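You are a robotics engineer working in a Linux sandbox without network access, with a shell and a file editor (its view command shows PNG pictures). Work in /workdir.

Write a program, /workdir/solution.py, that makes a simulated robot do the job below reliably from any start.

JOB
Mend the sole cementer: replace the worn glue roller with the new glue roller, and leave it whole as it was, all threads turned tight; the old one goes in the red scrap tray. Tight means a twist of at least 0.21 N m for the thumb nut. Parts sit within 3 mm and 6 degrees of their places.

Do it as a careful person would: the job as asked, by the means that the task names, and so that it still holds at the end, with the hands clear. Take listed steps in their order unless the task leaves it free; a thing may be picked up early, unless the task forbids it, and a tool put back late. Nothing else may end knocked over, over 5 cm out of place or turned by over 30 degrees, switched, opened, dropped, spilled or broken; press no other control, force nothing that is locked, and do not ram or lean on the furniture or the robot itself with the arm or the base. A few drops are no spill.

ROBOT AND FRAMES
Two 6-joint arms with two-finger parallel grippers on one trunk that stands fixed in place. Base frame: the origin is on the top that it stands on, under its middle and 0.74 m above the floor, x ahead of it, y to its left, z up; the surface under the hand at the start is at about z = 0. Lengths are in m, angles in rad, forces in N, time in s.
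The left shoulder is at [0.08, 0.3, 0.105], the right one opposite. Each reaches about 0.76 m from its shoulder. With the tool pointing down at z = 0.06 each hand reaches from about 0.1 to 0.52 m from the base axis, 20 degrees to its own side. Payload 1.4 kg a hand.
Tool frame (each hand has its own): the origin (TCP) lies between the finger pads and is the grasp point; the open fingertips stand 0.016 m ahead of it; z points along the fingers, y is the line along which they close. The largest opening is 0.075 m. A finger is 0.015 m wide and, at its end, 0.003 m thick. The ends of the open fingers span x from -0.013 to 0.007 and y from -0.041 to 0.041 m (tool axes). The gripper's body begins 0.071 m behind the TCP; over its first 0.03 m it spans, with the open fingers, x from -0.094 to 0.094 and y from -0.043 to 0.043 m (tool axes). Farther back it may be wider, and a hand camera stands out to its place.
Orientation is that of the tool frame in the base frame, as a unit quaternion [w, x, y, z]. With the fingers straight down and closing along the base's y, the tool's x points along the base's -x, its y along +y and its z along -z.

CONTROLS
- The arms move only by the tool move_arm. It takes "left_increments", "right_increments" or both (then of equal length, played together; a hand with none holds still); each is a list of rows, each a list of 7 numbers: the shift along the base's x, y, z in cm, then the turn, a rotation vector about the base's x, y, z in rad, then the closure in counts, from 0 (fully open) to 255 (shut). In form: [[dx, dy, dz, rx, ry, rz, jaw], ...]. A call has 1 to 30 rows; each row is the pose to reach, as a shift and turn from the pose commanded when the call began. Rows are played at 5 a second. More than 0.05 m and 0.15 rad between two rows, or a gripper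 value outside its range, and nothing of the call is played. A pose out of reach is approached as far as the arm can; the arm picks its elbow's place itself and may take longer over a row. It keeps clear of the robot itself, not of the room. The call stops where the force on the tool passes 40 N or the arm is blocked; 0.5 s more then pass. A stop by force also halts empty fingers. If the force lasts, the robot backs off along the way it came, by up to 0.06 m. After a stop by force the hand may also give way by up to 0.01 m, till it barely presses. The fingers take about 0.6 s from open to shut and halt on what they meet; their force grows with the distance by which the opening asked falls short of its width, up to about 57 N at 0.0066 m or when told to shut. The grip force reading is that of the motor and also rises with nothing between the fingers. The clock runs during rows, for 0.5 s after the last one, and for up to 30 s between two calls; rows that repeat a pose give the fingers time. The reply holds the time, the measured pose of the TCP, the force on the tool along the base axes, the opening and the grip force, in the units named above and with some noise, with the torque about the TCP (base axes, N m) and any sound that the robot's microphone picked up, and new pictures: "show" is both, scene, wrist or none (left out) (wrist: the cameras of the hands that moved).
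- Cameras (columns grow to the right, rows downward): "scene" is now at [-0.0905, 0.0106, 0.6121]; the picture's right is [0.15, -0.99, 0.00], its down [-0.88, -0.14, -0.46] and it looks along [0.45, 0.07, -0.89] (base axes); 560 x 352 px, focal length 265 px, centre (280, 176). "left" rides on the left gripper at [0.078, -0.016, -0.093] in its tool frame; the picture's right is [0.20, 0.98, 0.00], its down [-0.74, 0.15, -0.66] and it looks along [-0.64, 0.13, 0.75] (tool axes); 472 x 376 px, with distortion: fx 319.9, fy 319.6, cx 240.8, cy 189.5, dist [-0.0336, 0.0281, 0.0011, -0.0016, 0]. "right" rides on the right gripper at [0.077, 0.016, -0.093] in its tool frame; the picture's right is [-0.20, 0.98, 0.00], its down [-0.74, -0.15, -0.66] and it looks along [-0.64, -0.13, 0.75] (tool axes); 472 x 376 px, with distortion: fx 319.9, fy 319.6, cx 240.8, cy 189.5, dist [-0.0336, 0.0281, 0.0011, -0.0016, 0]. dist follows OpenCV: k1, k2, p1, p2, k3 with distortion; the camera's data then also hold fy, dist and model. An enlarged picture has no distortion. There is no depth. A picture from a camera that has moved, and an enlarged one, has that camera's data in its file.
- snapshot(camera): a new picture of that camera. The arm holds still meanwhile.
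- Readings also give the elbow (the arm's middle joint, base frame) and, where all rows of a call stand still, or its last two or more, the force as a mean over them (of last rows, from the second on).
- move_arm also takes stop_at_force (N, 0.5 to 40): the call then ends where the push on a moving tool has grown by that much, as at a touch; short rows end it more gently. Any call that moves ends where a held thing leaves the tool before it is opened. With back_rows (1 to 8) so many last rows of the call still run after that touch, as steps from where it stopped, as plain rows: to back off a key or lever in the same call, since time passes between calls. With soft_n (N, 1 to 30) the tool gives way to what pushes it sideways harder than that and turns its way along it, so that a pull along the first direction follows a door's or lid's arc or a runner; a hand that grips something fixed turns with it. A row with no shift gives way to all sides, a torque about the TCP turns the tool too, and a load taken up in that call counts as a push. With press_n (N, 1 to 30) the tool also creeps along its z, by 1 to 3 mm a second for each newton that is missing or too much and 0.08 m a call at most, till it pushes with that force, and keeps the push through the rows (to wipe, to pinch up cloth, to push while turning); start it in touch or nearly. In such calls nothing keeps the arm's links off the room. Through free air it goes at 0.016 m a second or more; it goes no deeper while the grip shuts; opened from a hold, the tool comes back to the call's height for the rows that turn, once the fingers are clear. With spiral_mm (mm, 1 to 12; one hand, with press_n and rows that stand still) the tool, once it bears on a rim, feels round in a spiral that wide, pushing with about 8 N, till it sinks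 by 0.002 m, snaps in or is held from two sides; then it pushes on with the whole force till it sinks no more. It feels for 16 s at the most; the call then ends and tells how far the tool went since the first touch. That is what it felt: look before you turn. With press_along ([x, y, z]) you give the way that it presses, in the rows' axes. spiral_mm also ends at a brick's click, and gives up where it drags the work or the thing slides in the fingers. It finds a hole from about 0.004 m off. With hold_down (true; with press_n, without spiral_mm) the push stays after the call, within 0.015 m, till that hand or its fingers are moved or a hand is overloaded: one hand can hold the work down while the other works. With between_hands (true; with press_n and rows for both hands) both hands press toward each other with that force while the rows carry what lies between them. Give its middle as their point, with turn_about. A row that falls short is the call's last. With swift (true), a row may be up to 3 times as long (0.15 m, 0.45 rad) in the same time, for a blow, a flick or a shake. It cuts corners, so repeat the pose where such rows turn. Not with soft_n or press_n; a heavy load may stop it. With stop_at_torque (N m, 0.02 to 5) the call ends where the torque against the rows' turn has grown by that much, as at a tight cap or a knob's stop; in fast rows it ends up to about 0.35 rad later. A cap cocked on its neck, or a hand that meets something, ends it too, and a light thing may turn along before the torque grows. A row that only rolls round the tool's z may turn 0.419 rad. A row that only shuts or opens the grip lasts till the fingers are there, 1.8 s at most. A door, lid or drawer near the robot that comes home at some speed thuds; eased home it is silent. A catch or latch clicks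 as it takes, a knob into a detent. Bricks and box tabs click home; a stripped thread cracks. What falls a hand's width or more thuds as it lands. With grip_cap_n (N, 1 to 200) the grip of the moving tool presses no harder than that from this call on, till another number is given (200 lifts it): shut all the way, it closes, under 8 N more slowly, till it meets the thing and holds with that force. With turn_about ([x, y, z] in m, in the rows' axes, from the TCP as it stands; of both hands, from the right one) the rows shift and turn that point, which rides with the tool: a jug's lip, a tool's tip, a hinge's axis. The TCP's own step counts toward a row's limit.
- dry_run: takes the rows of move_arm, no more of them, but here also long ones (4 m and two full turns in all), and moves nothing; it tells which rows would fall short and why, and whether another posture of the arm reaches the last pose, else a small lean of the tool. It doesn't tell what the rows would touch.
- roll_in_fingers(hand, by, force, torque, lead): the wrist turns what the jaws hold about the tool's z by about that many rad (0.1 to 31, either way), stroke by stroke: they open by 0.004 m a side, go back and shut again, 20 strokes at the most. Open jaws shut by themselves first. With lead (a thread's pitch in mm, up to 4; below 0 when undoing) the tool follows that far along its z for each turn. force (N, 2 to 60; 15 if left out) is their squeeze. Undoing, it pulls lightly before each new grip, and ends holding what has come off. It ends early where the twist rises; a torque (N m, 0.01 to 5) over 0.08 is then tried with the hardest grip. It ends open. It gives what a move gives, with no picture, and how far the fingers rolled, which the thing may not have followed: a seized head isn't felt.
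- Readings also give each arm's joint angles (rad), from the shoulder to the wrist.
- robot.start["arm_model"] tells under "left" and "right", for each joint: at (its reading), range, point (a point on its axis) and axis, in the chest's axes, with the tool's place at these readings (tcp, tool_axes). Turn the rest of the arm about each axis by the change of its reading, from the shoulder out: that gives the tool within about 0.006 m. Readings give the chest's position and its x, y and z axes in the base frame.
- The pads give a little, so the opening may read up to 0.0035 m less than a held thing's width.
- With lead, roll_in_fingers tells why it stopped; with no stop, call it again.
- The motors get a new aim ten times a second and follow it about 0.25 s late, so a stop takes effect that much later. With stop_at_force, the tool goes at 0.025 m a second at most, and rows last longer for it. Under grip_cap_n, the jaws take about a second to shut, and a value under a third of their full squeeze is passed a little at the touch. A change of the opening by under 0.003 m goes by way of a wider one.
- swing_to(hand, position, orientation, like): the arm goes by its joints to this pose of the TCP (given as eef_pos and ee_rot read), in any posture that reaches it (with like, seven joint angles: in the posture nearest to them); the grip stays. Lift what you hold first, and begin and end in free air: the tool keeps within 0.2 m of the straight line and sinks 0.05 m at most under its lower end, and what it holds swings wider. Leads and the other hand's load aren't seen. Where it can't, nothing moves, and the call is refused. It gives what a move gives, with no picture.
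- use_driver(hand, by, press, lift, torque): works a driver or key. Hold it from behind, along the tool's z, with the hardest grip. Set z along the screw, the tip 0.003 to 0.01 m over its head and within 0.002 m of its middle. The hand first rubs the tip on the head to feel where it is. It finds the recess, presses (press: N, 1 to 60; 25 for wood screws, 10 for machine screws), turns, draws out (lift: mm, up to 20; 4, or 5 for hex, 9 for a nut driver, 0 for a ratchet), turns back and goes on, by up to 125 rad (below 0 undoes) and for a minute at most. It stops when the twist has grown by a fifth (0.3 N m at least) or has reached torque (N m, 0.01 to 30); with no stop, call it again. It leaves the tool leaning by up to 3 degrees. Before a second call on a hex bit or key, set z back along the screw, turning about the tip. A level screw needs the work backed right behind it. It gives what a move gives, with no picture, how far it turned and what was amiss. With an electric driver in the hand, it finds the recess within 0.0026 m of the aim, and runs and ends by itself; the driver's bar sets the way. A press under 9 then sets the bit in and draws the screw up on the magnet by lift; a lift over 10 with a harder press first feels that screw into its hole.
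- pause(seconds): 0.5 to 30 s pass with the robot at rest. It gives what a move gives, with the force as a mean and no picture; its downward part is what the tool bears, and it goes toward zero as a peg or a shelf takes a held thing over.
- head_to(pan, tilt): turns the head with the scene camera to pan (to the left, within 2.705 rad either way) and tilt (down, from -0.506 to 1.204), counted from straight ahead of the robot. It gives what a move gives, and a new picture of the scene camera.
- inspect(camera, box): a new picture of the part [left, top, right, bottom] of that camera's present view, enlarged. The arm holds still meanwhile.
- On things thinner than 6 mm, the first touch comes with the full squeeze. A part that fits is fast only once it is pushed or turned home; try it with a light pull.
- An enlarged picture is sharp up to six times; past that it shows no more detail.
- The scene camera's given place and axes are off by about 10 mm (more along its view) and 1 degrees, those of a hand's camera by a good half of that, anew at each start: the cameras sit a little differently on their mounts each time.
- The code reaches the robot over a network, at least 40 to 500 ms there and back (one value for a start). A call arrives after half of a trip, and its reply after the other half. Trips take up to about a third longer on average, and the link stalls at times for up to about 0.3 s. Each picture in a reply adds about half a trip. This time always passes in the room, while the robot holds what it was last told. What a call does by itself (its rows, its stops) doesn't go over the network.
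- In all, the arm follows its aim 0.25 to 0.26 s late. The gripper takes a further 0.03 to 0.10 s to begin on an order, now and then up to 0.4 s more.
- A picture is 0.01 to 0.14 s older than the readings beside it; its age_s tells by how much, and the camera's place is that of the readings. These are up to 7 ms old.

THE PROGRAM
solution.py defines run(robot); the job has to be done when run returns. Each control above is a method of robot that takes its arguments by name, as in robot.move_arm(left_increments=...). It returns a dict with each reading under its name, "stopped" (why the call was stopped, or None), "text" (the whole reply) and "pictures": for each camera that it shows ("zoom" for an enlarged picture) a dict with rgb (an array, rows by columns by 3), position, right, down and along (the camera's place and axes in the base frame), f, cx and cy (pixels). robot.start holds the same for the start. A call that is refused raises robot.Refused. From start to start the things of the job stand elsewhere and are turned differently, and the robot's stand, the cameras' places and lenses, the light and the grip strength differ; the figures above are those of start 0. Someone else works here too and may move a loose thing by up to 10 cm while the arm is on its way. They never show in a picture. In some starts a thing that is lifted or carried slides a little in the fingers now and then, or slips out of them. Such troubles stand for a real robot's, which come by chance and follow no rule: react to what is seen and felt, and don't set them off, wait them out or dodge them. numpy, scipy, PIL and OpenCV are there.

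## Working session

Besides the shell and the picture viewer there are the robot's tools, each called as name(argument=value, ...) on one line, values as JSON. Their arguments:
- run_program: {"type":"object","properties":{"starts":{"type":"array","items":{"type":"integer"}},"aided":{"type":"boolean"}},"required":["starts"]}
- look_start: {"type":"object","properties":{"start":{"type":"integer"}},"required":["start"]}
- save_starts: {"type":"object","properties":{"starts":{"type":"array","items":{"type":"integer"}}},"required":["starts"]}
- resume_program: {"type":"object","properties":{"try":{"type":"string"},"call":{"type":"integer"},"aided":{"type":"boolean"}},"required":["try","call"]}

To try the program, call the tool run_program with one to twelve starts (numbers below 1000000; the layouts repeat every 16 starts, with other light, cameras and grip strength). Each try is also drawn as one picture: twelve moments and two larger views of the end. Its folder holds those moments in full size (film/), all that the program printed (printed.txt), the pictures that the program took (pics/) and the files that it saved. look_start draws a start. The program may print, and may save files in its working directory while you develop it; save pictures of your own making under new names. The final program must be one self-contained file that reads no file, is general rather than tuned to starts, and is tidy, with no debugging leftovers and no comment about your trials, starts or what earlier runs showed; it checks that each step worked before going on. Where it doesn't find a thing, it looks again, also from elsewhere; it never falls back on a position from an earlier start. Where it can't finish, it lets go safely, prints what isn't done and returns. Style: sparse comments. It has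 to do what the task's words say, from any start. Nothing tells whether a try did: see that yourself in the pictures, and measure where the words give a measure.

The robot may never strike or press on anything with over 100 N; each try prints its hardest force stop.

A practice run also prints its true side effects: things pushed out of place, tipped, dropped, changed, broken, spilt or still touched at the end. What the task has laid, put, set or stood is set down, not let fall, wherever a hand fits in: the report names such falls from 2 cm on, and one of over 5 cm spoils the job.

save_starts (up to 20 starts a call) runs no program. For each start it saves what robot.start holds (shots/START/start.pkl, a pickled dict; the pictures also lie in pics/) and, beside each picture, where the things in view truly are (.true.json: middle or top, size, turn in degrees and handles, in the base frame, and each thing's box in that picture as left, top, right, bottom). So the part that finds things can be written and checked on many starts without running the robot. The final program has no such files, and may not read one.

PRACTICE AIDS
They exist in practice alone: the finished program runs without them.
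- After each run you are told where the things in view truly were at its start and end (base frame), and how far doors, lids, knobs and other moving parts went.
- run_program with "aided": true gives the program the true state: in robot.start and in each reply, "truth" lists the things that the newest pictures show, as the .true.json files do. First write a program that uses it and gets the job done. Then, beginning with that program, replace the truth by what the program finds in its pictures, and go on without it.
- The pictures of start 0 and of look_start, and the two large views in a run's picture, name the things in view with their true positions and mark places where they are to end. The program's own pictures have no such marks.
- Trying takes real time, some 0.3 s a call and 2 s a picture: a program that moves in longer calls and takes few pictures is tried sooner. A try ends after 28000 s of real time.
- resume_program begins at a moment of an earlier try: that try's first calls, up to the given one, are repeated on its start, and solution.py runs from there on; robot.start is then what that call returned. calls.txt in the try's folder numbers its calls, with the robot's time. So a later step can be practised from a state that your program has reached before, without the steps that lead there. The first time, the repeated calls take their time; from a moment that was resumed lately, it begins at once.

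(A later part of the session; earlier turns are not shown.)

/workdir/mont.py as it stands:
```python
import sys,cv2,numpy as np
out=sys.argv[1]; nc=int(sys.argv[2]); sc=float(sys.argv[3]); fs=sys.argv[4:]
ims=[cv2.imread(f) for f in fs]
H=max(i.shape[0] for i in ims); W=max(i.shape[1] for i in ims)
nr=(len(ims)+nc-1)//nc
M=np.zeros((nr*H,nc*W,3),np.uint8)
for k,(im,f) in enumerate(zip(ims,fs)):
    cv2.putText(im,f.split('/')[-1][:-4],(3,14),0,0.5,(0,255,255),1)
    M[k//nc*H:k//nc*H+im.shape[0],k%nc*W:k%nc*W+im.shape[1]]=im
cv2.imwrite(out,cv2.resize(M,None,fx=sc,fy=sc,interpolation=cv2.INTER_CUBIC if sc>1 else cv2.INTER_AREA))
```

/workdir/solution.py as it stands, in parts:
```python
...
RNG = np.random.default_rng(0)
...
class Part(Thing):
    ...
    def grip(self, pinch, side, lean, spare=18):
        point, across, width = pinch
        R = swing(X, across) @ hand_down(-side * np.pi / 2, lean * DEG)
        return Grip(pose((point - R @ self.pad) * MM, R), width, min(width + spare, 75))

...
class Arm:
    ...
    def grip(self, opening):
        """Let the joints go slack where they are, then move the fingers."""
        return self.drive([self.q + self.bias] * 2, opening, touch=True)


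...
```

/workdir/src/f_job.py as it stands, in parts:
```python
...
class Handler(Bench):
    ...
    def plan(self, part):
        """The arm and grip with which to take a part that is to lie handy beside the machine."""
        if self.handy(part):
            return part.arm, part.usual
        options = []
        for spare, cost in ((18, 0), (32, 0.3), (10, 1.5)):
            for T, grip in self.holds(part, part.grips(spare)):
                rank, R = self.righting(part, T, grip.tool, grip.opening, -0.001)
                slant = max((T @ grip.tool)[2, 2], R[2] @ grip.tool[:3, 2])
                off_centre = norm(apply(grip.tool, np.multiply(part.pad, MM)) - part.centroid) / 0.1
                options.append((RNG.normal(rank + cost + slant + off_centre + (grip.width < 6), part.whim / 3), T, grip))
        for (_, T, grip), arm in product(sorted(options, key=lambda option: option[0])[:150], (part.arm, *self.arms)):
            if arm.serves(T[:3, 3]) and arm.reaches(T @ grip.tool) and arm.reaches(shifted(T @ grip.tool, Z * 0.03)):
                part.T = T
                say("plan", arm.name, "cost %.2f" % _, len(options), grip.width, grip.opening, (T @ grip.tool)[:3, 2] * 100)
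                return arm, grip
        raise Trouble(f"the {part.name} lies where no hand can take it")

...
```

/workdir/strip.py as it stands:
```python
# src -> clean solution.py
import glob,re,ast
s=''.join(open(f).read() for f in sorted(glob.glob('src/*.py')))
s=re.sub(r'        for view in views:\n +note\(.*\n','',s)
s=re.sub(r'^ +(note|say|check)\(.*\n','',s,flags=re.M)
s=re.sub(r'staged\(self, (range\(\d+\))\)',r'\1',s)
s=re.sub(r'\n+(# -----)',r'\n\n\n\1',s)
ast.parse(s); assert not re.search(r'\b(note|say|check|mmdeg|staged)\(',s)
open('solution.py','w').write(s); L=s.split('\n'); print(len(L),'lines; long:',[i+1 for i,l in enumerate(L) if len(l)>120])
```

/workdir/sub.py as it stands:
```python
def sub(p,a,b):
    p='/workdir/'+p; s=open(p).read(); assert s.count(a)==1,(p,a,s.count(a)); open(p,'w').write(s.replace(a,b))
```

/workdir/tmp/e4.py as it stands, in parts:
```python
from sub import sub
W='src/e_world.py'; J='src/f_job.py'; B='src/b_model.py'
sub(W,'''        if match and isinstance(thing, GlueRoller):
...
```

```bash
cd /workdir && python3 strip.py && sed -n 1350,1356p solution.py && cat > /tmp/e.py <<'EOF'
from sub import sub
sub('src/f_job.py', '''                options.append((RNG.normal(rank + cost + slant + off_centre + (grip.width < 6), part.whim / 3), T, grip))
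''', '''                drawback = rank + cost + slant + off_centre + (grip.width < 6)
                options.append((RNG.normal(drawback, part.whim / 3), T, grip))
''')
EOF
python3 /tmp/e.py && python3 strip.py && cp -r src tmp/src_v6
```

```text
1735 lines; long: [1354]
            for T, grip in self.holds(part, part.grips(spare)):
                rank, R = self.righting(part, T, grip.tool, grip.opening, -0.001)
                slant = max((T @ grip.tool)[2, 2], R[2] @ grip.tool[:3, 2])
                off_centre = norm(apply(grip.tool, np.multiply(part.pad, MM)) - part.centroid) / 0.1
                options.append((RNG.normal(rank + cost + slant + off_centre + (grip.width < 6), part.whim / 3), T, grip))
        for (_, T, grip), arm in product(sorted(options, key=lambda option: option[0])[:150], (part.arm, *self.arms)):
            if arm.serves(T[:3, 3]) and arm.reaches(T @ grip.tool) and arm.reaches(shifted(T @ grip.tool, Z * 0.03)):
1736 lines; long: []
```

run_program(starts=[300,301,302,303,304,305,306,307,308,309,310,311])

```text
start 300: the program ran to its end; ended at 1576 s after 850 calls; force stops 0; side effects: none; picture: runs/020_start300/film.png
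truly, at the start (base frame, m): new glue roller middle [0.269, -0.206, 0.03], turned -90.0 degrees; bridge plate middle [0.175, 0.07, 0.132], turned -90.0 degrees; gap block middle [0.175, -0.014, 0.094], turned -90.0 degrees; gap block middle [0.175, 0.154, 0.094], turned 90.0 degrees; thumb nut middle [0.151, 0.004, 0.134], turned -90.0 degrees; thumb nut middle [0.199, 0.136, 0.134], turned -90.0 degrees; worn glue roller middle [0.175, 0.074, 0.052], turned -90.0 degrees; leaflet middle [0.532, 0.141, 0.133], turned -94.0 degrees; scrap tray middle [0.249, 0.405, 0.018], turned -107.0 degrees
truly, at the end (base frame, m): new glue roller middle [0.175, 0.073, 0.052], turned -90.0 degrees; pressure roller middle [0.174, 0.07, 0.098], turned -90.0 degrees; bridge plate middle [0.176, 0.07, 0.132], turned -90.0 degrees; gap block middle [0.174, -0.014, 0.094], turned -90.0 degrees; gap block middle [0.176, 0.155, 0.094], turned 90.0 degrees; thumb nut middle [0.151, 0.004, 0.133], turned -147.0 degrees; thumb nut middle [0.199, 0.136, 0.133], turned -79.0 degrees; worn glue roller middle [0.245, 0.403, 0.026], turned 74.0 degrees; red scrap tray top [0.249, 0.406, 0.004], turned -107.0 degrees; scrap tray middle [0.249, 0.406, 0.018], turned -107.0 degrees; leaflet middle [0.532, 0.141, 0.133], turned -94.0 degrees; heel block middle [-0.05, 0.29, 0.032], turned 179.0 degrees
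The glue roller is replaced, both thumb nuts are tight and the worn roller lies in the scrap tray.

start 301: the program ran to its end; ended at 1580 s after 794 calls; force stops 0; side effects: none; picture: runs/020_start301/film.png
truly, at the start (base frame, m): new glue roller middle [0.269, -0.206, 0.03], turned -90.0 degrees; bridge plate middle [0.175, 0.07, 0.132], turned -90.0 degrees; gap block middle [0.175, -0.014, 0.094], turned -90.0 degrees; gap block middle [0.175, 0.154, 0.094], turned 90.0 degrees; thumb nut middle [0.151, 0.004, 0.134], turned -90.0 degrees; thumb nut middle [0.199, 0.136, 0.134], turned -90.0 degrees; worn glue roller middle [0.175, 0.074, 0.052], turned -90.0 degrees; scrap tray middle [0.245, 0.425, 0.018], turned -73.0 degrees; leaflet middle [0.533, 0.007, 0.133], turned -86.0 degrees
truly, at the end (base frame, m): new glue roller middle [0.175, 0.074, 0.052], turned -90.0 degrees; pressure roller middle [0.175, 0.07, 0.098], turned -90.0 degrees; bridge plate middle [0.176, 0.071, 0.132], turned -90.0 degrees; gap block middle [0.174, -0.015, 0.094], turned -90.0 degrees; gap block middle [0.175, 0.154, 0.094], turned 90.0 degrees; thumb nut middle [0.151, 0.004, 0.133], turned -74.0 degrees; thumb nut middle [0.199, 0.136, 0.133], turned -82.0 degrees; worn glue roller middle [0.244, 0.416, 0.026], turned 108.0 degrees; red scrap tray top [0.245, 0.425, 0.004], turned -73.0 degrees; scrap tray middle [0.245, 0.425, 0.018], turned -73.0 degrees; heel block middle [-0.05, 0.29, 0.032], turned 179.0 degrees; leaflet middle [0.533, 0.007, 0.133], turned -86.0 degrees
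The glue roller is replaced, both thumb nuts are tight and the worn roller lies in the scrap tray.

start 302: the program ran to its end; ended at 1490 s after 820 calls; force stops 0; side effects: none; picture: runs/020_start302/film.png
truly, at the start (base frame, m): new glue roller middle [0.269, -0.206, 0.03], turned -90.0 degrees; bridge plate middle [0.175, 0.07, 0.132], turned -90.0 degrees; gap block middle [0.175, -0.014, 0.094], turned -90.0 degrees; gap block middle [0.175, 0.154, 0.094], turned 90.0 degrees; thumb nut middle [0.151, 0.004, 0.134], turned -90.0 degrees; thumb nut middle [0.199, 0.136, 0.134], turned -90.0 degrees; worn glue roller middle [0.175, 0.074, 0.052], turned -90.0 degrees; red scrap tray top [0.312, 0.396, 0.004], turned -75.0 degrees; scrap tray middle [0.312, 0.396, 0.018], turned -75.0 degrees; leaflet middle [0.512, 0.038, 0.133], turned -87.0 degrees
truly, at the end (base frame, m): new glue roller middle [0.175, 0.075, 0.052], turned -90.0 degrees; pressure roller middle [0.175, 0.07, 0.098], turned -90.0 degrees; bridge plate middle [0.175, 0.07, 0.132], turned -90.0 degrees; gap block middle [0.175, -0.014, 0.094], turned -90.0 degrees; gap block middle [0.175, 0.155, 0.094], turned 90.0 degrees; thumb nut middle [0.151, 0.004, 0.133], turned -86.0 degrees; thumb nut middle [0.199, 0.136, 0.133], turned -113.0 degrees; worn glue roller middle [0.307, 0.4, 0.026], turned -75.0 degrees; red scrap tray top [0.312, 0.396, 0.004], turned -75.0 degrees; scrap tray middle [0.312, 0.396, 0.018], turned -75.0 degrees; leaflet middle [0.512, 0.038, 0.133], turned -87.0 degrees; heel block middle [-0.05, 0.29, 0.032], turned 179.0 degrees
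The glue roller is replaced, both thumb nuts are tight and the worn roller lies in the scrap tray.

start 303: the program ran to its end; ended at 1385 s after 787 calls; force stops 0; side effects: none; picture: runs/020_start303/film.png
truly, at the start (base frame, m): new glue roller middle [0.269, -0.206, 0.03], turned -90.0 degrees; bridge plate middle [0.175, 0.07, 0.132], turned -90.0 degrees; gap block middle [0.175, -0.014, 0.094], turned -90.0 degrees; gap block middle [0.175, 0.154, 0.094], turned 90.0 degrees; thumb nut middle [0.151, 0.004, 0.134], turned -90.0 degrees; thumb nut middle [0.199, 0.136, 0.134], turned -90.0 degrees; worn glue roller middle [0.175, 0.074, 0.052], turned -90.0 degrees; red scrap tray top [0.354, 0.397, 0.004], turned -70.0 degrees; scrap tray middle [0.354, 0.397, 0.018], turned -70.0 degrees; leaflet middle [0.515, -0.031, 0.133], turned -91.0 degrees
truly, at the end (base frame, m): new glue roller middle [0.175, 0.074, 0.052], turned -90.0 degrees; pressure roller middle [0.175, 0.07, 0.098], turned -90.0 degrees; bridge plate middle [0.176, 0.069, 0.132], turned -90.0 degrees; gap block middle [0.176, -0.015, 0.094], turned -90.0 degrees; gap block middle [0.175, 0.154, 0.094], turned 90.0 degrees; thumb nut middle [0.151, 0.004, 0.133], turned -114.0 degrees; thumb nut middle [0.199, 0.136, 0.133], turned -86.0 degrees; worn glue roller middle [0.355, 0.388, 0.026], turned 110.0 degrees; red scrap tray top [0.354, 0.397, 0.004], turned -70.0 degrees; scrap tray middle [0.354, 0.397, 0.018], turned -70.0 degrees; heel block middle [-0.05, 0.29, 0.032], turned 179.0 degrees; leaflet middle [0.515, -0.031, 0.133], turned -91.0 degrees
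The glue roller is replaced, both thumb nuts are tight and the worn roller lies in the scrap tray.

start 304: the program ran to its end; ended at 1895 s after 963 calls; force stops 0; side effects: none; picture: runs/020_start304/film.png
truly, at the start (base frame, m): new glue roller middle [0.269, -0.206, 0.03], turned -90.0 degrees; bridge plate middle [0.175, 0.07, 0.132], turned -90.0 degrees; gap block middle [0.175, -0.014, 0.094], turned -90.0 degrees; gap block middle [0.175, 0.154, 0.094], turned 90.0 degrees; thumb nut middle [0.151, 0.004, 0.134], turned -90.0 degrees; thumb nut middle [0.199, 0.136, 0.134], turned -90.0 degrees; worn glue roller middle [0.175, 0.074, 0.052], turned -90.0 degrees; red scrap tray top [0.262, 0.386, 0.004], turned -124.0 degrees; scrap tray middle [0.262, 0.386, 0.018], turned -124.0 degrees; leaflet middle [0.538, 0.087, 0.133], turned -90.0 degrees
truly, at the end (base frame, m): new glue roller middle [0.176, 0.075, 0.052], turned -90.0 degrees; pressure roller middle [0.174, 0.069, 0.098], turned -90.0 degrees; bridge plate middle [0.176, 0.069, 0.132], turned -90.0 degrees; gap block middle [0.176, -0.015, 0.094], turned -90.0 degrees; gap block middle [0.175, 0.154, 0.094], turned 90.0 degrees; thumb nut middle [0.151, 0.004, 0.133], turned -100.0 degrees; thumb nut middle [0.199, 0.136, 0.133], turned -63.0 degrees; worn glue roller middle [0.255, 0.38, 0.026], turned 56.0 degrees; scrap tray middle [0.263, 0.386, 0.018], turned -124.0 degrees; leaflet middle [0.538, 0.087, 0.133], turned -90.0 degrees; heel block middle [-0.05, 0.29, 0.032], turned 179.0 degrees
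The glue roller is replaced, both thumb nuts are tight and the worn roller lies in the scrap tray.

start 305: the program ran to its end; ended at 1585 s after 796 calls; force stops 0; side effects: none; picture: runs/020_start305/film.png
truly, at the start (base frame, m): new glue roller middle [0.269, -0.206, 0.03], turned -90.0 degrees; bridge plate middle [0.175, 0.07, 0.132], turned -90.0 degrees; gap block middle [0.175, -0.014, 0.094], turned -90.0 degrees; gap block middle [0.175, 0.154, 0.094], turned 90.0 degrees; thumb nut middle [0.151, 0.004, 0.134], turned -90.0 degrees; thumb nut middle [0.199, 0.136, 0.134], turned -90.0 degrees; worn glue roller middle [0.175, 0.074, 0.052], turned -90.0 degrees; leaflet middle [0.534, 0.156, 0.133], turned -88.0 degrees; scrap tray middle [0.226, 0.383, 0.018], turned -117.0 degrees
truly, at the end (base frame, m): new glue roller middle [0.175, 0.074, 0.052], turned -90.0 degrees; pressure roller middle [0.176, 0.071, 0.098], turned -90.0 degrees; bridge plate middle [0.175, 0.071, 0.132], turned -90.0 degrees; gap block middle [0.175, -0.015, 0.094], turned -90.0 degrees; gap block middle [0.175, 0.155, 0.094], turned 90.0 degrees; thumb nut middle [0.151, 0.004, 0.133], turned -77.0 degrees; thumb nut middle [0.199, 0.136, 0.133], turned -80.0 degrees; worn glue roller middle [0.22, 0.382, 0.026], turned 64.0 degrees; scrap tray middle [0.227, 0.383, 0.018], turned -117.0 degrees; leaflet middle [0.534, 0.156, 0.133], turned -88.0 degrees; heel block middle [-0.05, 0.29, 0.032], turned 179.0 degrees
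The glue roller is replaced, both thumb nuts are tight and the worn roller lies in the scrap tray.

start 306: the program ran to its end; ended at 1452 s after 778 calls; force stops 0; side effects: none; picture: runs/020_start306/film.png
truly, at the start (base frame, m): new glue roller middle [0.269, -0.206, 0.03], turned -90.0 degrees; bridge plate middle [0.175, 0.07, 0.132], turned -90.0 degrees; gap block middle [0.175, -0.014, 0.094], turned -90.0 degrees; gap block middle [0.175, 0.154, 0.094], turned 90.0 degrees; thumb nut middle [0.151, 0.004, 0.134], turned -90.0 degrees; thumb nut middle [0.199, 0.136, 0.134], turned -90.0 degrees; worn glue roller middle [0.175, 0.074, 0.052], turned -90.0 degrees; red scrap tray top [0.272, 0.414, 0.004], turned -79.0 degrees; leaflet middle [0.521, 0.185, 0.133], turned -95.0 degrees; scrap tray middle [0.272, 0.414, 0.018], turned -79.0 degrees
truly, at the end (base frame, m): new glue roller middle [0.176, 0.074, 0.052], turned -90.0 degrees; pressure roller middle [0.175, 0.069, 0.098], turned -90.0 degrees; bridge plate middle [0.175, 0.07, 0.132], turned -90.0 degrees; gap block middle [0.176, -0.015, 0.094], turned -90.0 degrees; gap block middle [0.175, 0.154, 0.094], turned 90.0 degrees; thumb nut middle [0.151, 0.004, 0.133], turned -89.0 degrees; thumb nut middle [0.199, 0.136, 0.133], turned -109.0 degrees; worn glue roller middle [0.266, 0.406, 0.026], turned 101.0 degrees; red scrap tray top [0.272, 0.414, 0.004], turned -79.0 degrees; scrap tray middle [0.272, 0.414, 0.018], turned -79.0 degrees; leaflet middle [0.521, 0.185, 0.133], turned -95.0 degrees; heel block middle [-0.05, 0.29, 0.032], turned 179.0 degrees
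The glue roller is replaced, both thumb nuts are tight and the worn roller lies in the scrap tray.

start 307: the program ran to its end; ended at 1362 s after 748 calls; force stops 0; side effects: none; picture: runs/020_start307/film.png
truly, at the start (base frame, m): new glue roller middle [0.269, -0.206, 0.03], turned -90.0 degrees; bridge plate middle [0.175, 0.07, 0.132], turned -90.0 degrees; gap block middle [0.175, -0.014, 0.094], turned -90.0 degrees; gap block middle [0.175, 0.154, 0.094], turned 90.0 degrees; thumb nut middle [0.151, 0.004, 0.134], turned -90.0 degrees; thumb nut middle [0.199, 0.136, 0.134], turned -90.0 degrees; worn glue roller middle [0.175, 0.074, 0.052], turned -90.0 degrees; red scrap tray top [0.286, 0.376, 0.004], turned -89.0 degrees; scrap tray middle [0.286, 0.376, 0.018], turned -89.0 degrees; leaflet middle [0.52, 0.029, 0.133], turned -97.0 degrees
truly, at the end (base frame, m): new glue roller middle [0.175, 0.074, 0.052], turned -90.0 degrees; pressure roller middle [0.175, 0.07, 0.098], turned -90.0 degrees; bridge plate middle [0.175, 0.071, 0.132], turned -90.0 degrees; gap block middle [0.176, -0.014, 0.094], turned -90.0 degrees; gap block middle [0.175, 0.154, 0.094], turned 90.0 degrees; thumb nut middle [0.151, 0.004, 0.133], turned -76.0 degrees; thumb nut middle [0.199, 0.136, 0.133], turned -75.0 degrees; worn glue roller middle [0.283, 0.37, 0.026], turned 92.0 degrees; red scrap tray top [0.286, 0.376, 0.004], turned -89.0 degrees; scrap tray middle [0.286, 0.376, 0.018], turned -89.0 degrees; heel block middle [-0.05, 0.29, 0.032], turned 179.0 degrees; leaflet middle [0.52, 0.029, 0.133], turned -97.0 degrees
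The glue roller is replaced, both thumb nuts are tight and the worn roller lies in the scrap tray.

start 308: the program ran to its end; ended at 1362 s after 773 calls; force stops 0; side effects: none; picture: runs/020_start308/film.png
truly, at the start (base frame, m): new glue roller middle [0.269, -0.206, 0.03], turned -90.0 degrees; bridge plate middle [0.175, 0.07, 0.132], turned -90.0 degrees; gap block middle [0.175, -0.014, 0.094], turned -90.0 degrees; gap block middle [0.175, 0.154, 0.094], turned 90.0 degrees; thumb nut middle [0.151, 0.004, 0.134], turned -90.0 degrees; thumb nut middle [0.199, 0.136, 0.134], turned -90.0 degrees; worn glue roller middle [0.175, 0.074, 0.052], turned -90.0 degrees; red scrap tray top [0.379, 0.39, 0.004], turned -106.0 degrees; scrap tray middle [0.379, 0.39, 0.018], turned -106.0 degrees; leaflet middle [0.511, -0.029, 0.133], turned -81.0 degrees
truly, at the end (base frame, m): new glue roller middle [0.175, 0.074, 0.052], turned -90.0 degrees; pressure roller middle [0.175, 0.071, 0.098], turned -90.0 degrees; bridge plate middle [0.176, 0.069, 0.132], turned -90.0 degrees; gap block middle [0.176, -0.014, 0.094], turned -90.0 degrees; gap block middle [0.175, 0.155, 0.094], turned 90.0 degrees; thumb nut middle [0.151, 0.004, 0.133], turned -78.0 degrees; thumb nut middle [0.199, 0.136, 0.133], turned -83.0 degrees; worn glue roller middle [0.374, 0.386, 0.026], turned 74.0 degrees; red scrap tray top [0.379, 0.39, 0.004], turned -106.0 degrees; scrap tray middle [0.379, 0.39, 0.018], turned -106.0 degrees; heel block middle [-0.05, 0.29, 0.032], turned 179.0 degrees; leaflet middle [0.511, -0.029, 0.133], turned -81.0 degrees
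The glue roller is replaced, both thumb nuts are tight and the worn roller lies in the scrap tray.

start 309: the program ran to its end; ended at 2163 s after 1133 calls; force stops 0; side effects: none; picture: runs/020_start309/film.png
truly, at the start (base frame, m): new glue roller middle [0.269, -0.206, 0.03], turned -90.0 degrees; bridge plate middle [0.175, 0.07, 0.132], turned -90.0 degrees; gap block middle [0.175, -0.014, 0.094], turned -90.0 degrees; gap block middle [0.175, 0.154, 0.094], turned 90.0 degrees; thumb nut middle [0.151, 0.004, 0.134], turned -90.0 degrees; thumb nut middle [0.199, 0.136, 0.134], turned -90.0 degrees; worn glue roller middle [0.175, 0.074, 0.052], turned -90.0 degrees; red scrap tray top [0.245, 0.396, 0.004], turned -96.0 degrees; leaflet middle [0.504, 0.167, 0.133], turned -86.0 degrees; scrap tray middle [0.245, 0.396, 0.018], turned -96.0 degrees
truly, at the end (base frame, m): new glue roller middle [0.175, 0.073, 0.052], turned -90.0 degrees; pressure roller middle [0.175, 0.07, 0.098], turned -90.0 degrees; bridge plate middle [0.174, 0.07, 0.132], turned -90.0 degrees; gap block middle [0.175, -0.014, 0.094], turned -90.0 degrees; gap block middle [0.175, 0.155, 0.094], turned 90.0 degrees; thumb nut middle [0.151, 0.004, 0.133], turned -90.0 degrees; thumb nut middle [0.199, 0.136, 0.133], turned -85.0 degrees; worn glue roller middle [0.24, 0.39, 0.026], turned 85.0 degrees; red scrap tray top [0.245, 0.397, 0.004], turned -96.0 degrees; scrap tray middle [0.245, 0.397, 0.018], turned -96.0 degrees; leaflet middle [0.504, 0.167, 0.133], turned -86.0 degrees; heel block middle [-0.05, 0.29, 0.032], turned 179.0 degrees
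The glue roller is replaced, both thumb nuts are tight and the worn roller lies in the scrap tray.

start 310: the program ran to its end; ended at 1494 s after 889 calls; force stops 0; side effects: none; picture: runs/020_start310/film.png
truly, at the start (base frame, m): new glue roller middle [0.269, -0.206, 0.03], turned -90.0 degrees; bridge plate middle [0.175, 0.07, 0.132], turned -90.0 degrees; gap block middle [0.175, -0.014, 0.094], turned -90.0 degrees; gap block middle [0.175, 0.154, 0.094], turned 90.0 degrees; thumb nut middle [0.151, 0.004, 0.134], turned -90.0 degrees; thumb nut middle [0.199, 0.136, 0.134], turned -90.0 degrees; worn glue roller middle [0.175, 0.074, 0.052], turned -90.0 degrees; red scrap tray top [0.281, 0.352, 0.004], turned -88.0 degrees; scrap tray middle [0.281, 0.352, 0.018], turned -88.0 degrees; leaflet middle [0.499, 0.072, 0.133], turned -86.0 degrees; heel block middle [-0.05, 0.29, 0.032], turned 179.0 degrees
truly, at the end (base frame, m): new glue roller middle [0.175, 0.074, 0.052], turned -90.0 degrees; pressure roller middle [0.175, 0.071, 0.098], turned -90.0 degrees; bridge plate middle [0.175, 0.07, 0.132], turned -90.0 degrees; gap block middle [0.176, -0.014, 0.094], turned -90.0 degrees; gap block middle [0.176, 0.155, 0.094], turned 90.0 degrees; thumb nut middle [0.151, 0.004, 0.133], turned -148.0 degrees; thumb nut middle [0.199, 0.136, 0.133], turned -83.0 degrees; worn glue roller middle [0.278, 0.346, 0.026], turned 92.0 degrees; red scrap tray top [0.281, 0.352, 0.004], turned -88.0 degrees; scrap tray middle [0.281, 0.352, 0.018], turned -88.0 degrees; leaflet middle [0.499, 0.072, 0.133], turned -86.0 degrees; heel block middle [-0.05, 0.29, 0.032], turned 179.0 degrees
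The glue roller is replaced, both thumb nuts are tight and the worn roller lies in the scrap tray.

start 311: the program ran to its end; ended at 1662 s after 806 calls; force stops 0; side effects: none; picture: runs/020_start311/film.png
truly, at the start (base frame, m): new glue roller middle [0.269, -0.206, 0.03], turned -90.0 degrees; bridge plate middle [0.175, 0.07, 0.132], turned -90.0 degrees; gap block middle [0.175, -0.014, 0.094], turned -90.0 degrees; gap block middle [0.175, 0.154, 0.094], turned 90.0 degrees; thumb nut middle [0.151, 0.004, 0.134], turned -90.0 degrees; thumb nut middle [0.199, 0.136, 0.134], turned -90.0 degrees; worn glue roller middle [0.175, 0.074, 0.052], turned -90.0 degrees; scrap tray middle [0.262, 0.409, 0.018], turned -92.0 degrees; leaflet middle [0.519, 0.105, 0.133], turned -93.0 degrees
truly, at the end (base frame, m): new glue roller middle [0.175, 0.073, 0.052], turned -90.0 degrees; pressure roller middle [0.176, 0.07, 0.098], turned -90.0 degrees; bridge plate middle [0.175, 0.069, 0.132], turned -90.0 degrees; gap block middle [0.176, -0.015, 0.094], turned -90.0 degrees; gap block middle [0.176, 0.155, 0.094], turned 90.0 degrees; thumb nut middle [0.151, 0.004, 0.133], turned -92.0 degrees; thumb nut middle [0.199, 0.136, 0.133], turned -83.0 degrees; worn glue roller middle [0.259, 0.404, 0.026], turned 88.0 degrees; red scrap tray top [0.262, 0.409, 0.004], turned -92.0 degrees; scrap tray middle [0.262, 0.409, 0.018], turned -92.0 degrees; leaflet middle [0.519, 0.105, 0.133], turned -93.0 degrees; heel block middle [-0.05, 0.29, 0.032], turned 179.0 degrees
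The glue roller is replaced, both thumb nuts are tight and the worn roller lies in the scrap tray.
```

View /workdir/runs/020_start309/film.png

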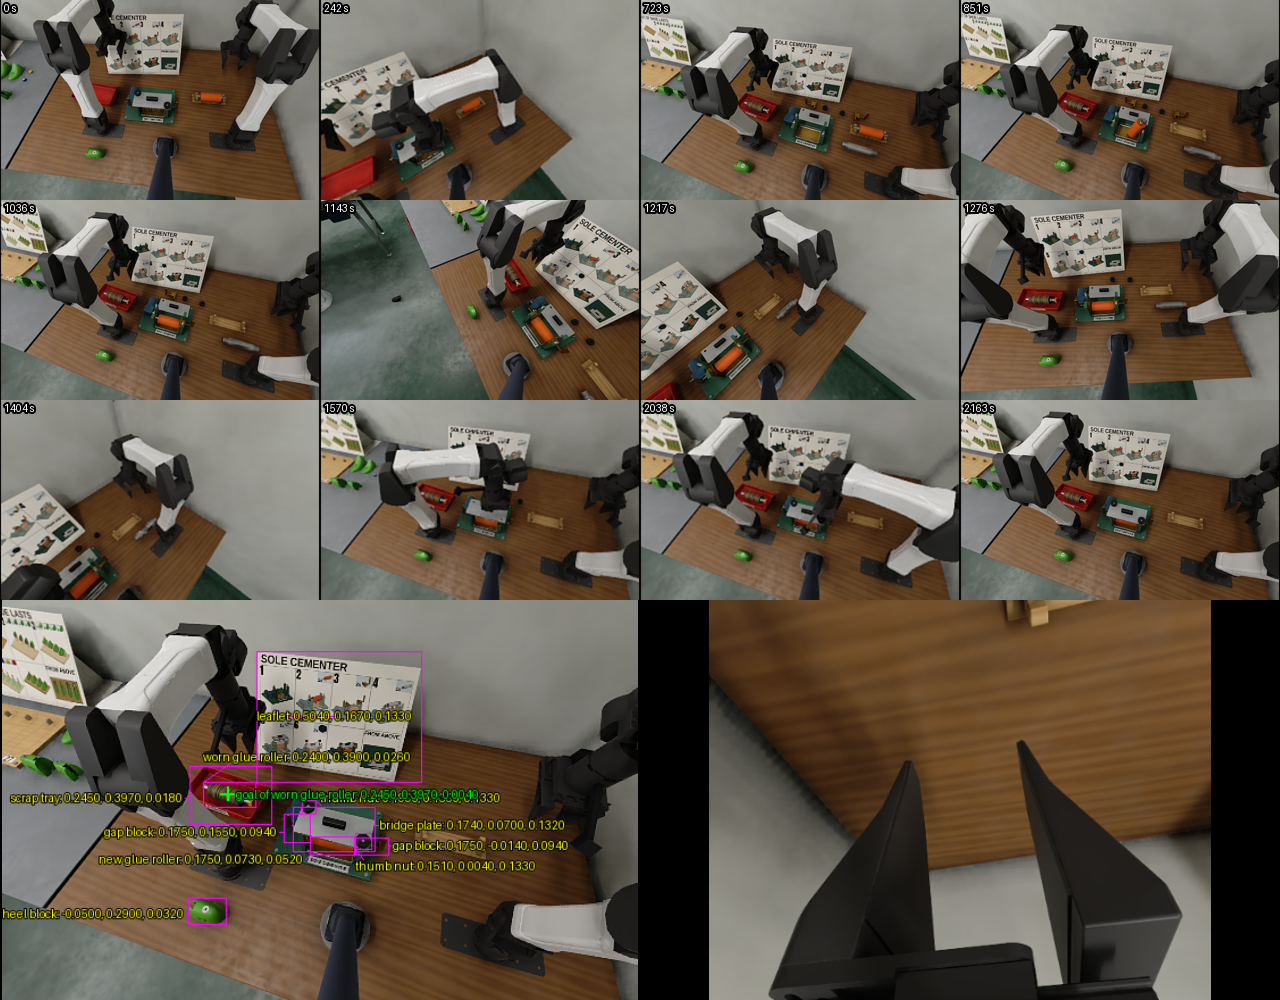

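```bash
cd /workdir; cp solution.py tmp/solution_v6.py; ls runs/020_start309 runs/020_start309/film; ls runs/020_start309/pics | wc -l; head -c 1500 runs/020_start309/calls.txt; cat runs/020_start309/printed.txt
```

```text
runs/020_start309:
calls.txt
film
film.png
pics
printed.txt
solution.py

runs/020_start309/film:
00_0s.png
01_242s.png
02_723s.png
03_851s.png
04_1036s.png
05_1143s.png
06_1217s.png
07_1276s.png
08_1404s.png
09_1570s.png
10_2038s.png
11_2163s.png
864
1 1.3 s head_to
2 1.6 s inspect
3 7.7 s inspect
4 9.7 s head_to
5 10.3 s inspect
6 12.6 s head_to
7 16.7 s move_arm
8 19.6 s move_arm
9 19.8 s snapshot
10 24.4 s move_arm
11 24.6 s snapshot
12 28.6 s move_arm
13 28.8 s snapshot
14 34.3 s move_arm
15 34.5 s snapshot
16 38.9 s move_arm
17 42.4 s move_arm
18 42.6 s snapshot
19 48.4 s move_arm
20 48.6 s snapshot
21 52.8 s move_arm
22 53.0 s snapshot
23 58.1 s move_arm
24 58.2 s snapshot
25 64.5 s move_arm
26 65.7 s head_to
27 67.9 s head_to
28 68.6 s inspect
29 71.5 s head_to
30 72.2 s inspect
31 77.7 s move_arm
32 77.9 s snapshot
33 79.8 s move_arm
34 80.0 s snapshot
35 81.6 s move_arm
36 82.5 s move_arm
37 84.6 s move_arm
38 84.8 s snapshot
39 86.4 s move_arm
40 88.0 s move_arm
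41 93.8 s move_arm
42 94.8 s move_arm
43 98.2 s move_arm
44 99.8 s move_arm
45 105.5 s move_arm
46 106.6 s move_arm
47 109.9 s move_arm
48 111.5 s move_arm
49 117.2 s move_arm
50 118.3 s move_arm
51 121.6 s move_arm
52 123.2 s move_arm
53 129.0 s move_arm
54 130.1 s move_arm
55 133.4 s move_arm
56 133.6 s snapshot
57 135.0 s move_arm
58 136.6 s move_arm
59 142.4 s move_arm
60 143.5 s move_arm
61 146.8 s move_arm
62 148.4 s move_arm
63 154.1 s move_arm
64 155.2 s move_arm
65 158.5 s move_arm
66 160.1 s move_arm
67 165.9 s move_arm
68 166.9 s move_arm
69 170.3 s move_arm
70 171.8 s move_arm
71 177.6 s move_arm
72 178.7 s move_arm
73 182.0 s move_arm
74 182.2 s snapshot
75 183.6 s move_arm
76 184.7 s move_arm
77 190.4 s move_arm
78 191.5 s move_arm
79 194.8The glue roller is replaced, both thumb nuts are tight and the worn roller lies in the scrap tray.
```

```bash
cd /workdir && ls runs/020_start309/pics | sed -n 1,12p; python3 - <<'EOF'
import re,glob
for s in (304,309,310,300):
    L=[l.split() for l in open(f'runs/020_start{s}/calls.txt')]
    print(s,[ (int(l[0]),int(float(l[1]))) for l in L if l[3]=='head_to'])
EOF
python3 mont.py tmp/a.png 3 1 runs/020_start309/film/0[2-8]*.png runs/020_start309/film/11*
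```

```text
000_left.json
000_left.png
000_right.json
000_right.png
000_scene.json
000_scene.png
001_scene.json
001_scene.png
002_zoom.json
002_zoom.png
003_zoom.json
003_zoom.png
304 [(1, 1), (4, 10), (6, 14), (26, 72), (27, 74), (29, 78), (31, 82), (134, 308), (149, 335), (251, 554), (264, 579), (277, 599), (291, 624), (293, 627), (323, 679), (326, 684), (357, 736), (359, 739), (361, 743), (363, 746), (392, 794), (395, 798), (397, 802), (399, 805), (432, 861), (435, 865), (437, 869), (439, 872), (490, 949), (510, 982), (554, 1051), (556, 1055), (605, 1132), (607, 1136)]
309 [(1, 1), (4, 9), (6, 12), (26, 65), (27, 67), (29, 71), (103, 246), (117, 268), (218, 465), (231, 487), (243, 503), (256, 524), (258, 526), (287, 570), (304, 592), (318, 615), (320, 618), (322, 620), (324, 623), (350, 662), (353, 665), (355, 668), (357, 671), (389, 719), (392, 723), (394, 725), (396, 728), (430, 775), (432, 778), (435, 781), (437, 785), (441, 799), (459, 830), (463, 845), (466, 848), (468, 851), (470, 854), (472, 857), (506, 910), (509, 914), (511, 917), (513, 920), (560, 979), (562, 982), (600, 1033), (602, 1035), (639, 1087), (641, 1090), (647, 1095), (651, 1109), (653, 1121), (655, 1136), (657, 1139), (659, 1143), (661, 1154), (668, 1173), (674, 1178), (678, 1192), (681, 1214), (683, 1217), (685, 1220), (687, 1231), (697, 1271), (703, 1276), (707, 1289), (710, 1311), (712, 1314), (714, 1317), (716, 1328), (741, 1443), (770, 1488), (772, 1490)]
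310 [(1, 1), (4, 9), (6, 12), (25, 60), (26, 62), (28, 66), (102, 230), (117, 252), (190, 413), (204, 436), (206, 438)]
300 [(1, 1), (4, 9), (6, 12), (26, 66), (27, 68), (29, 72), (101, 248), (117, 273), (191, 448), (205, 473), (217, 489), (232, 512), (234, 514)]
```

View /workdir/runs/020_start304/film.png

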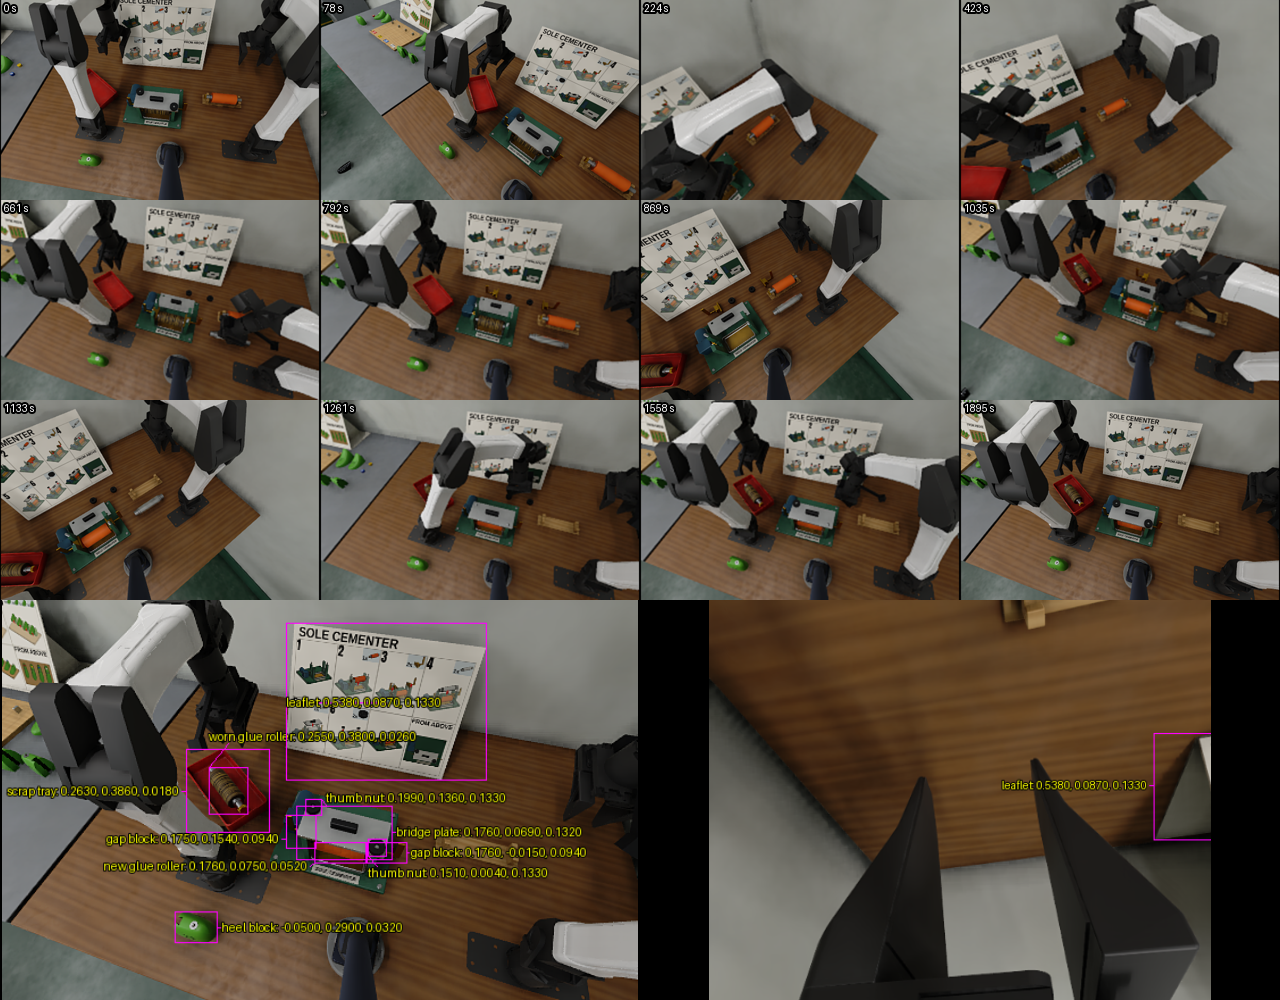

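View /workdir/tmp/a.png

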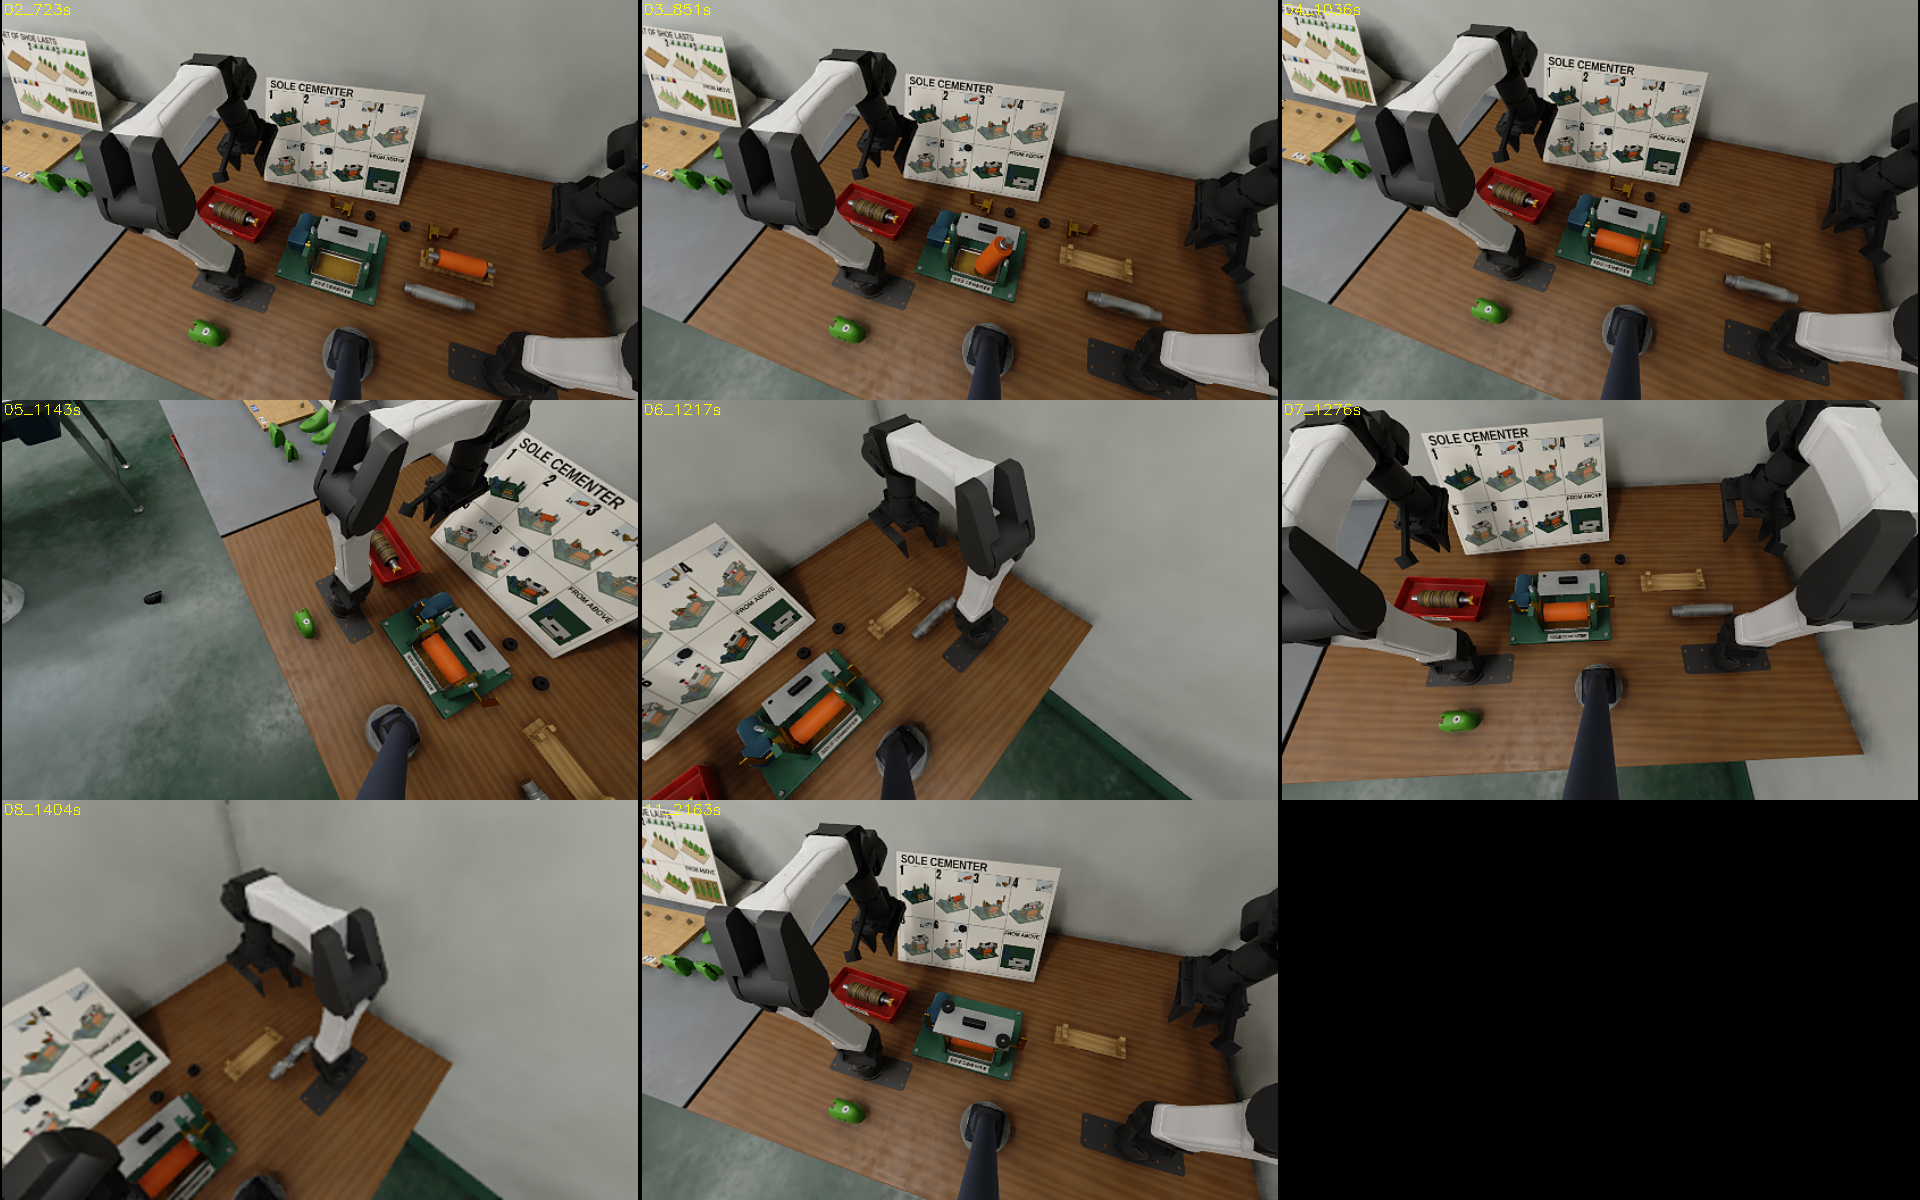

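```bash
cd /workdir && sed -n '436,470p;636,745p' runs/020_start309/calls.txt | awk '{printf "%s:%s:%s  ", $1,$2,substr($4,1,4)}'; echo; cat runs/020_start309/pics/200*.json | head -c 700; cat mont.py
```

```text
436:782.0:insp  437:785.0:head  438:785.5:insp  439:797.5:insp  440:797.9:insp  441:799.8:head  442:800.3:insp  443:805.6:move  444:805.8:snap  445:808.5:move  446:808.7:snap  447:810.4:move  448:810.6:snap  449:812.0:move  450:812.9:move  451:813.8:move  452:814.6:move  453:816.2:move  454:817.4:move  455:817.5:snap  456:821.7:move  457:822.8:move  458:828.6:move  459:830.0:head  460:830.5:insp  461:830.8:insp  462:831.3:insp  463:845.7:head  464:846.2:insp  465:846.6:insp  466:848.9:head  467:849.4:insp  468:851.4:head  469:851.9:insp  470:854.3:head  636:1084.4:move  637:1084.6:insp  638:1085.1:insp  639:1087.2:head  640:1087.8:insp  641:1090.2:head  642:1090.8:insp  643:1091.4:insp  644:1091.8:insp  645:1092.9:insp  646:1093.3:insp  647:1095.0:head  648:1095.6:insp  649:1095.9:insp  650:1096.3:insp  651:1109.4:head  652:1110.0:insp  653:1121.3:head  654:1121.9:insp  655:1136.8:head  656:1137.4:insp  657:1139.8:head  658:1140.4:insp  659:1143.1:head  660:1143.7:insp  661:1154.7:head  662:1155.2:insp  663:1155.5:insp  664:1155.9:insp  665:1167.8:move  666:1167.9:snap  667:1171.8:move  668:1173.8:head  669:1174.4:insp  670:1175.0:insp  671:1175.4:insp  672:1176.4:insp  673:1176.8:insp  674:1178.5:head  675:1179.0:insp  676:1179.3:insp  677:1179.8:insp  678:1192.5:head  679:1193.0:insp  680:1201.4:insp  681:1214.2:head  682:1214.8:insp  683:1217.1:head  684:1217.7:insp  685:1220.4:head  686:1221.0:insp  687:1231.6:head  688:1232.1:insp  689:1232.4:insp  690:1232.8:insp  691:1244.4:move  692:1244.6:snap  693:1248.4:move  694:1260.3:move  695:1260.5:snap  696:1264.8:move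  697:1271.8:head  698:1272.4:insp  699:1273.0:insp  700:1273.4:insp  701:1274.4:insp  702:1274.8:insp  703:1276.5:head  704:1277.0:insp  705:1277.3:insp  706:1277.8:insp  707:1289.4:head  708:1290.0:insp  709:1298.6:insp  710:1311.3:head  711:1311.9:insp  712:1314.2:head  713:1314.7:insp  714:1317.5:head  715:1318.1:insp  716:1328.3:head  717:1328.8:insp  718:1329.1:insp  719:1329.5:insp  720:1341.5:move  721:1341.7:snap  722:1345.6:move  723:1357.8:move  724:1357.9:snap  725:1362.3:move  726:1371.8:move  727:1371.9:snap  728:1376.5:move  729:1381.2:move  730:1381.3:snap  731:1386.0:move  732:1403.7:move  733:1403.8:snap  734:1409.0:move  735:1432.2:move  736:1432.3:snap  737:1435.7:move  738:1438.1:move  739:1438.2:snap  740:1441.5:move  741:1443.5:head  742:1444.1:insp  743:1444.7:insp  744:1445.1:insp  745:1452.5:move  
import sys,cv2,numpy as np
out=sys.argv[1]; nc=int(sys.argv[2]); sc=float(sys.argv[3]); fs=sys.argv[4:]
ims=[cv2.imread(f) for f in fs]
H=max(i.shape[0] for i in ims); W=max(i.shape[1] for i in ims)
nr=(len(ims)+nc-1)//nc
M=np.zeros((nr*H,nc*W,3),np.uint8)
for k,(im,f) in enumerate(zip(ims,fs)):
    cv2.putText(im,f.split('/')[-1][:-4],(3,14),0,0.5,(0,255,255),1)
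    M[k//nc*H:k//nc*H+im.shape[0],k%nc*W:k%nc*W+im.shape[1]]=im
cv2.imwrite(out,cv2.resize(M,None,fx=sc,fy=sc,interpolation=cv2.INTER_CUBIC if sc>1 else cv2.INTER_AREA))cat: 'runs/020_start309/pics/200*.json': No such file or directory
```

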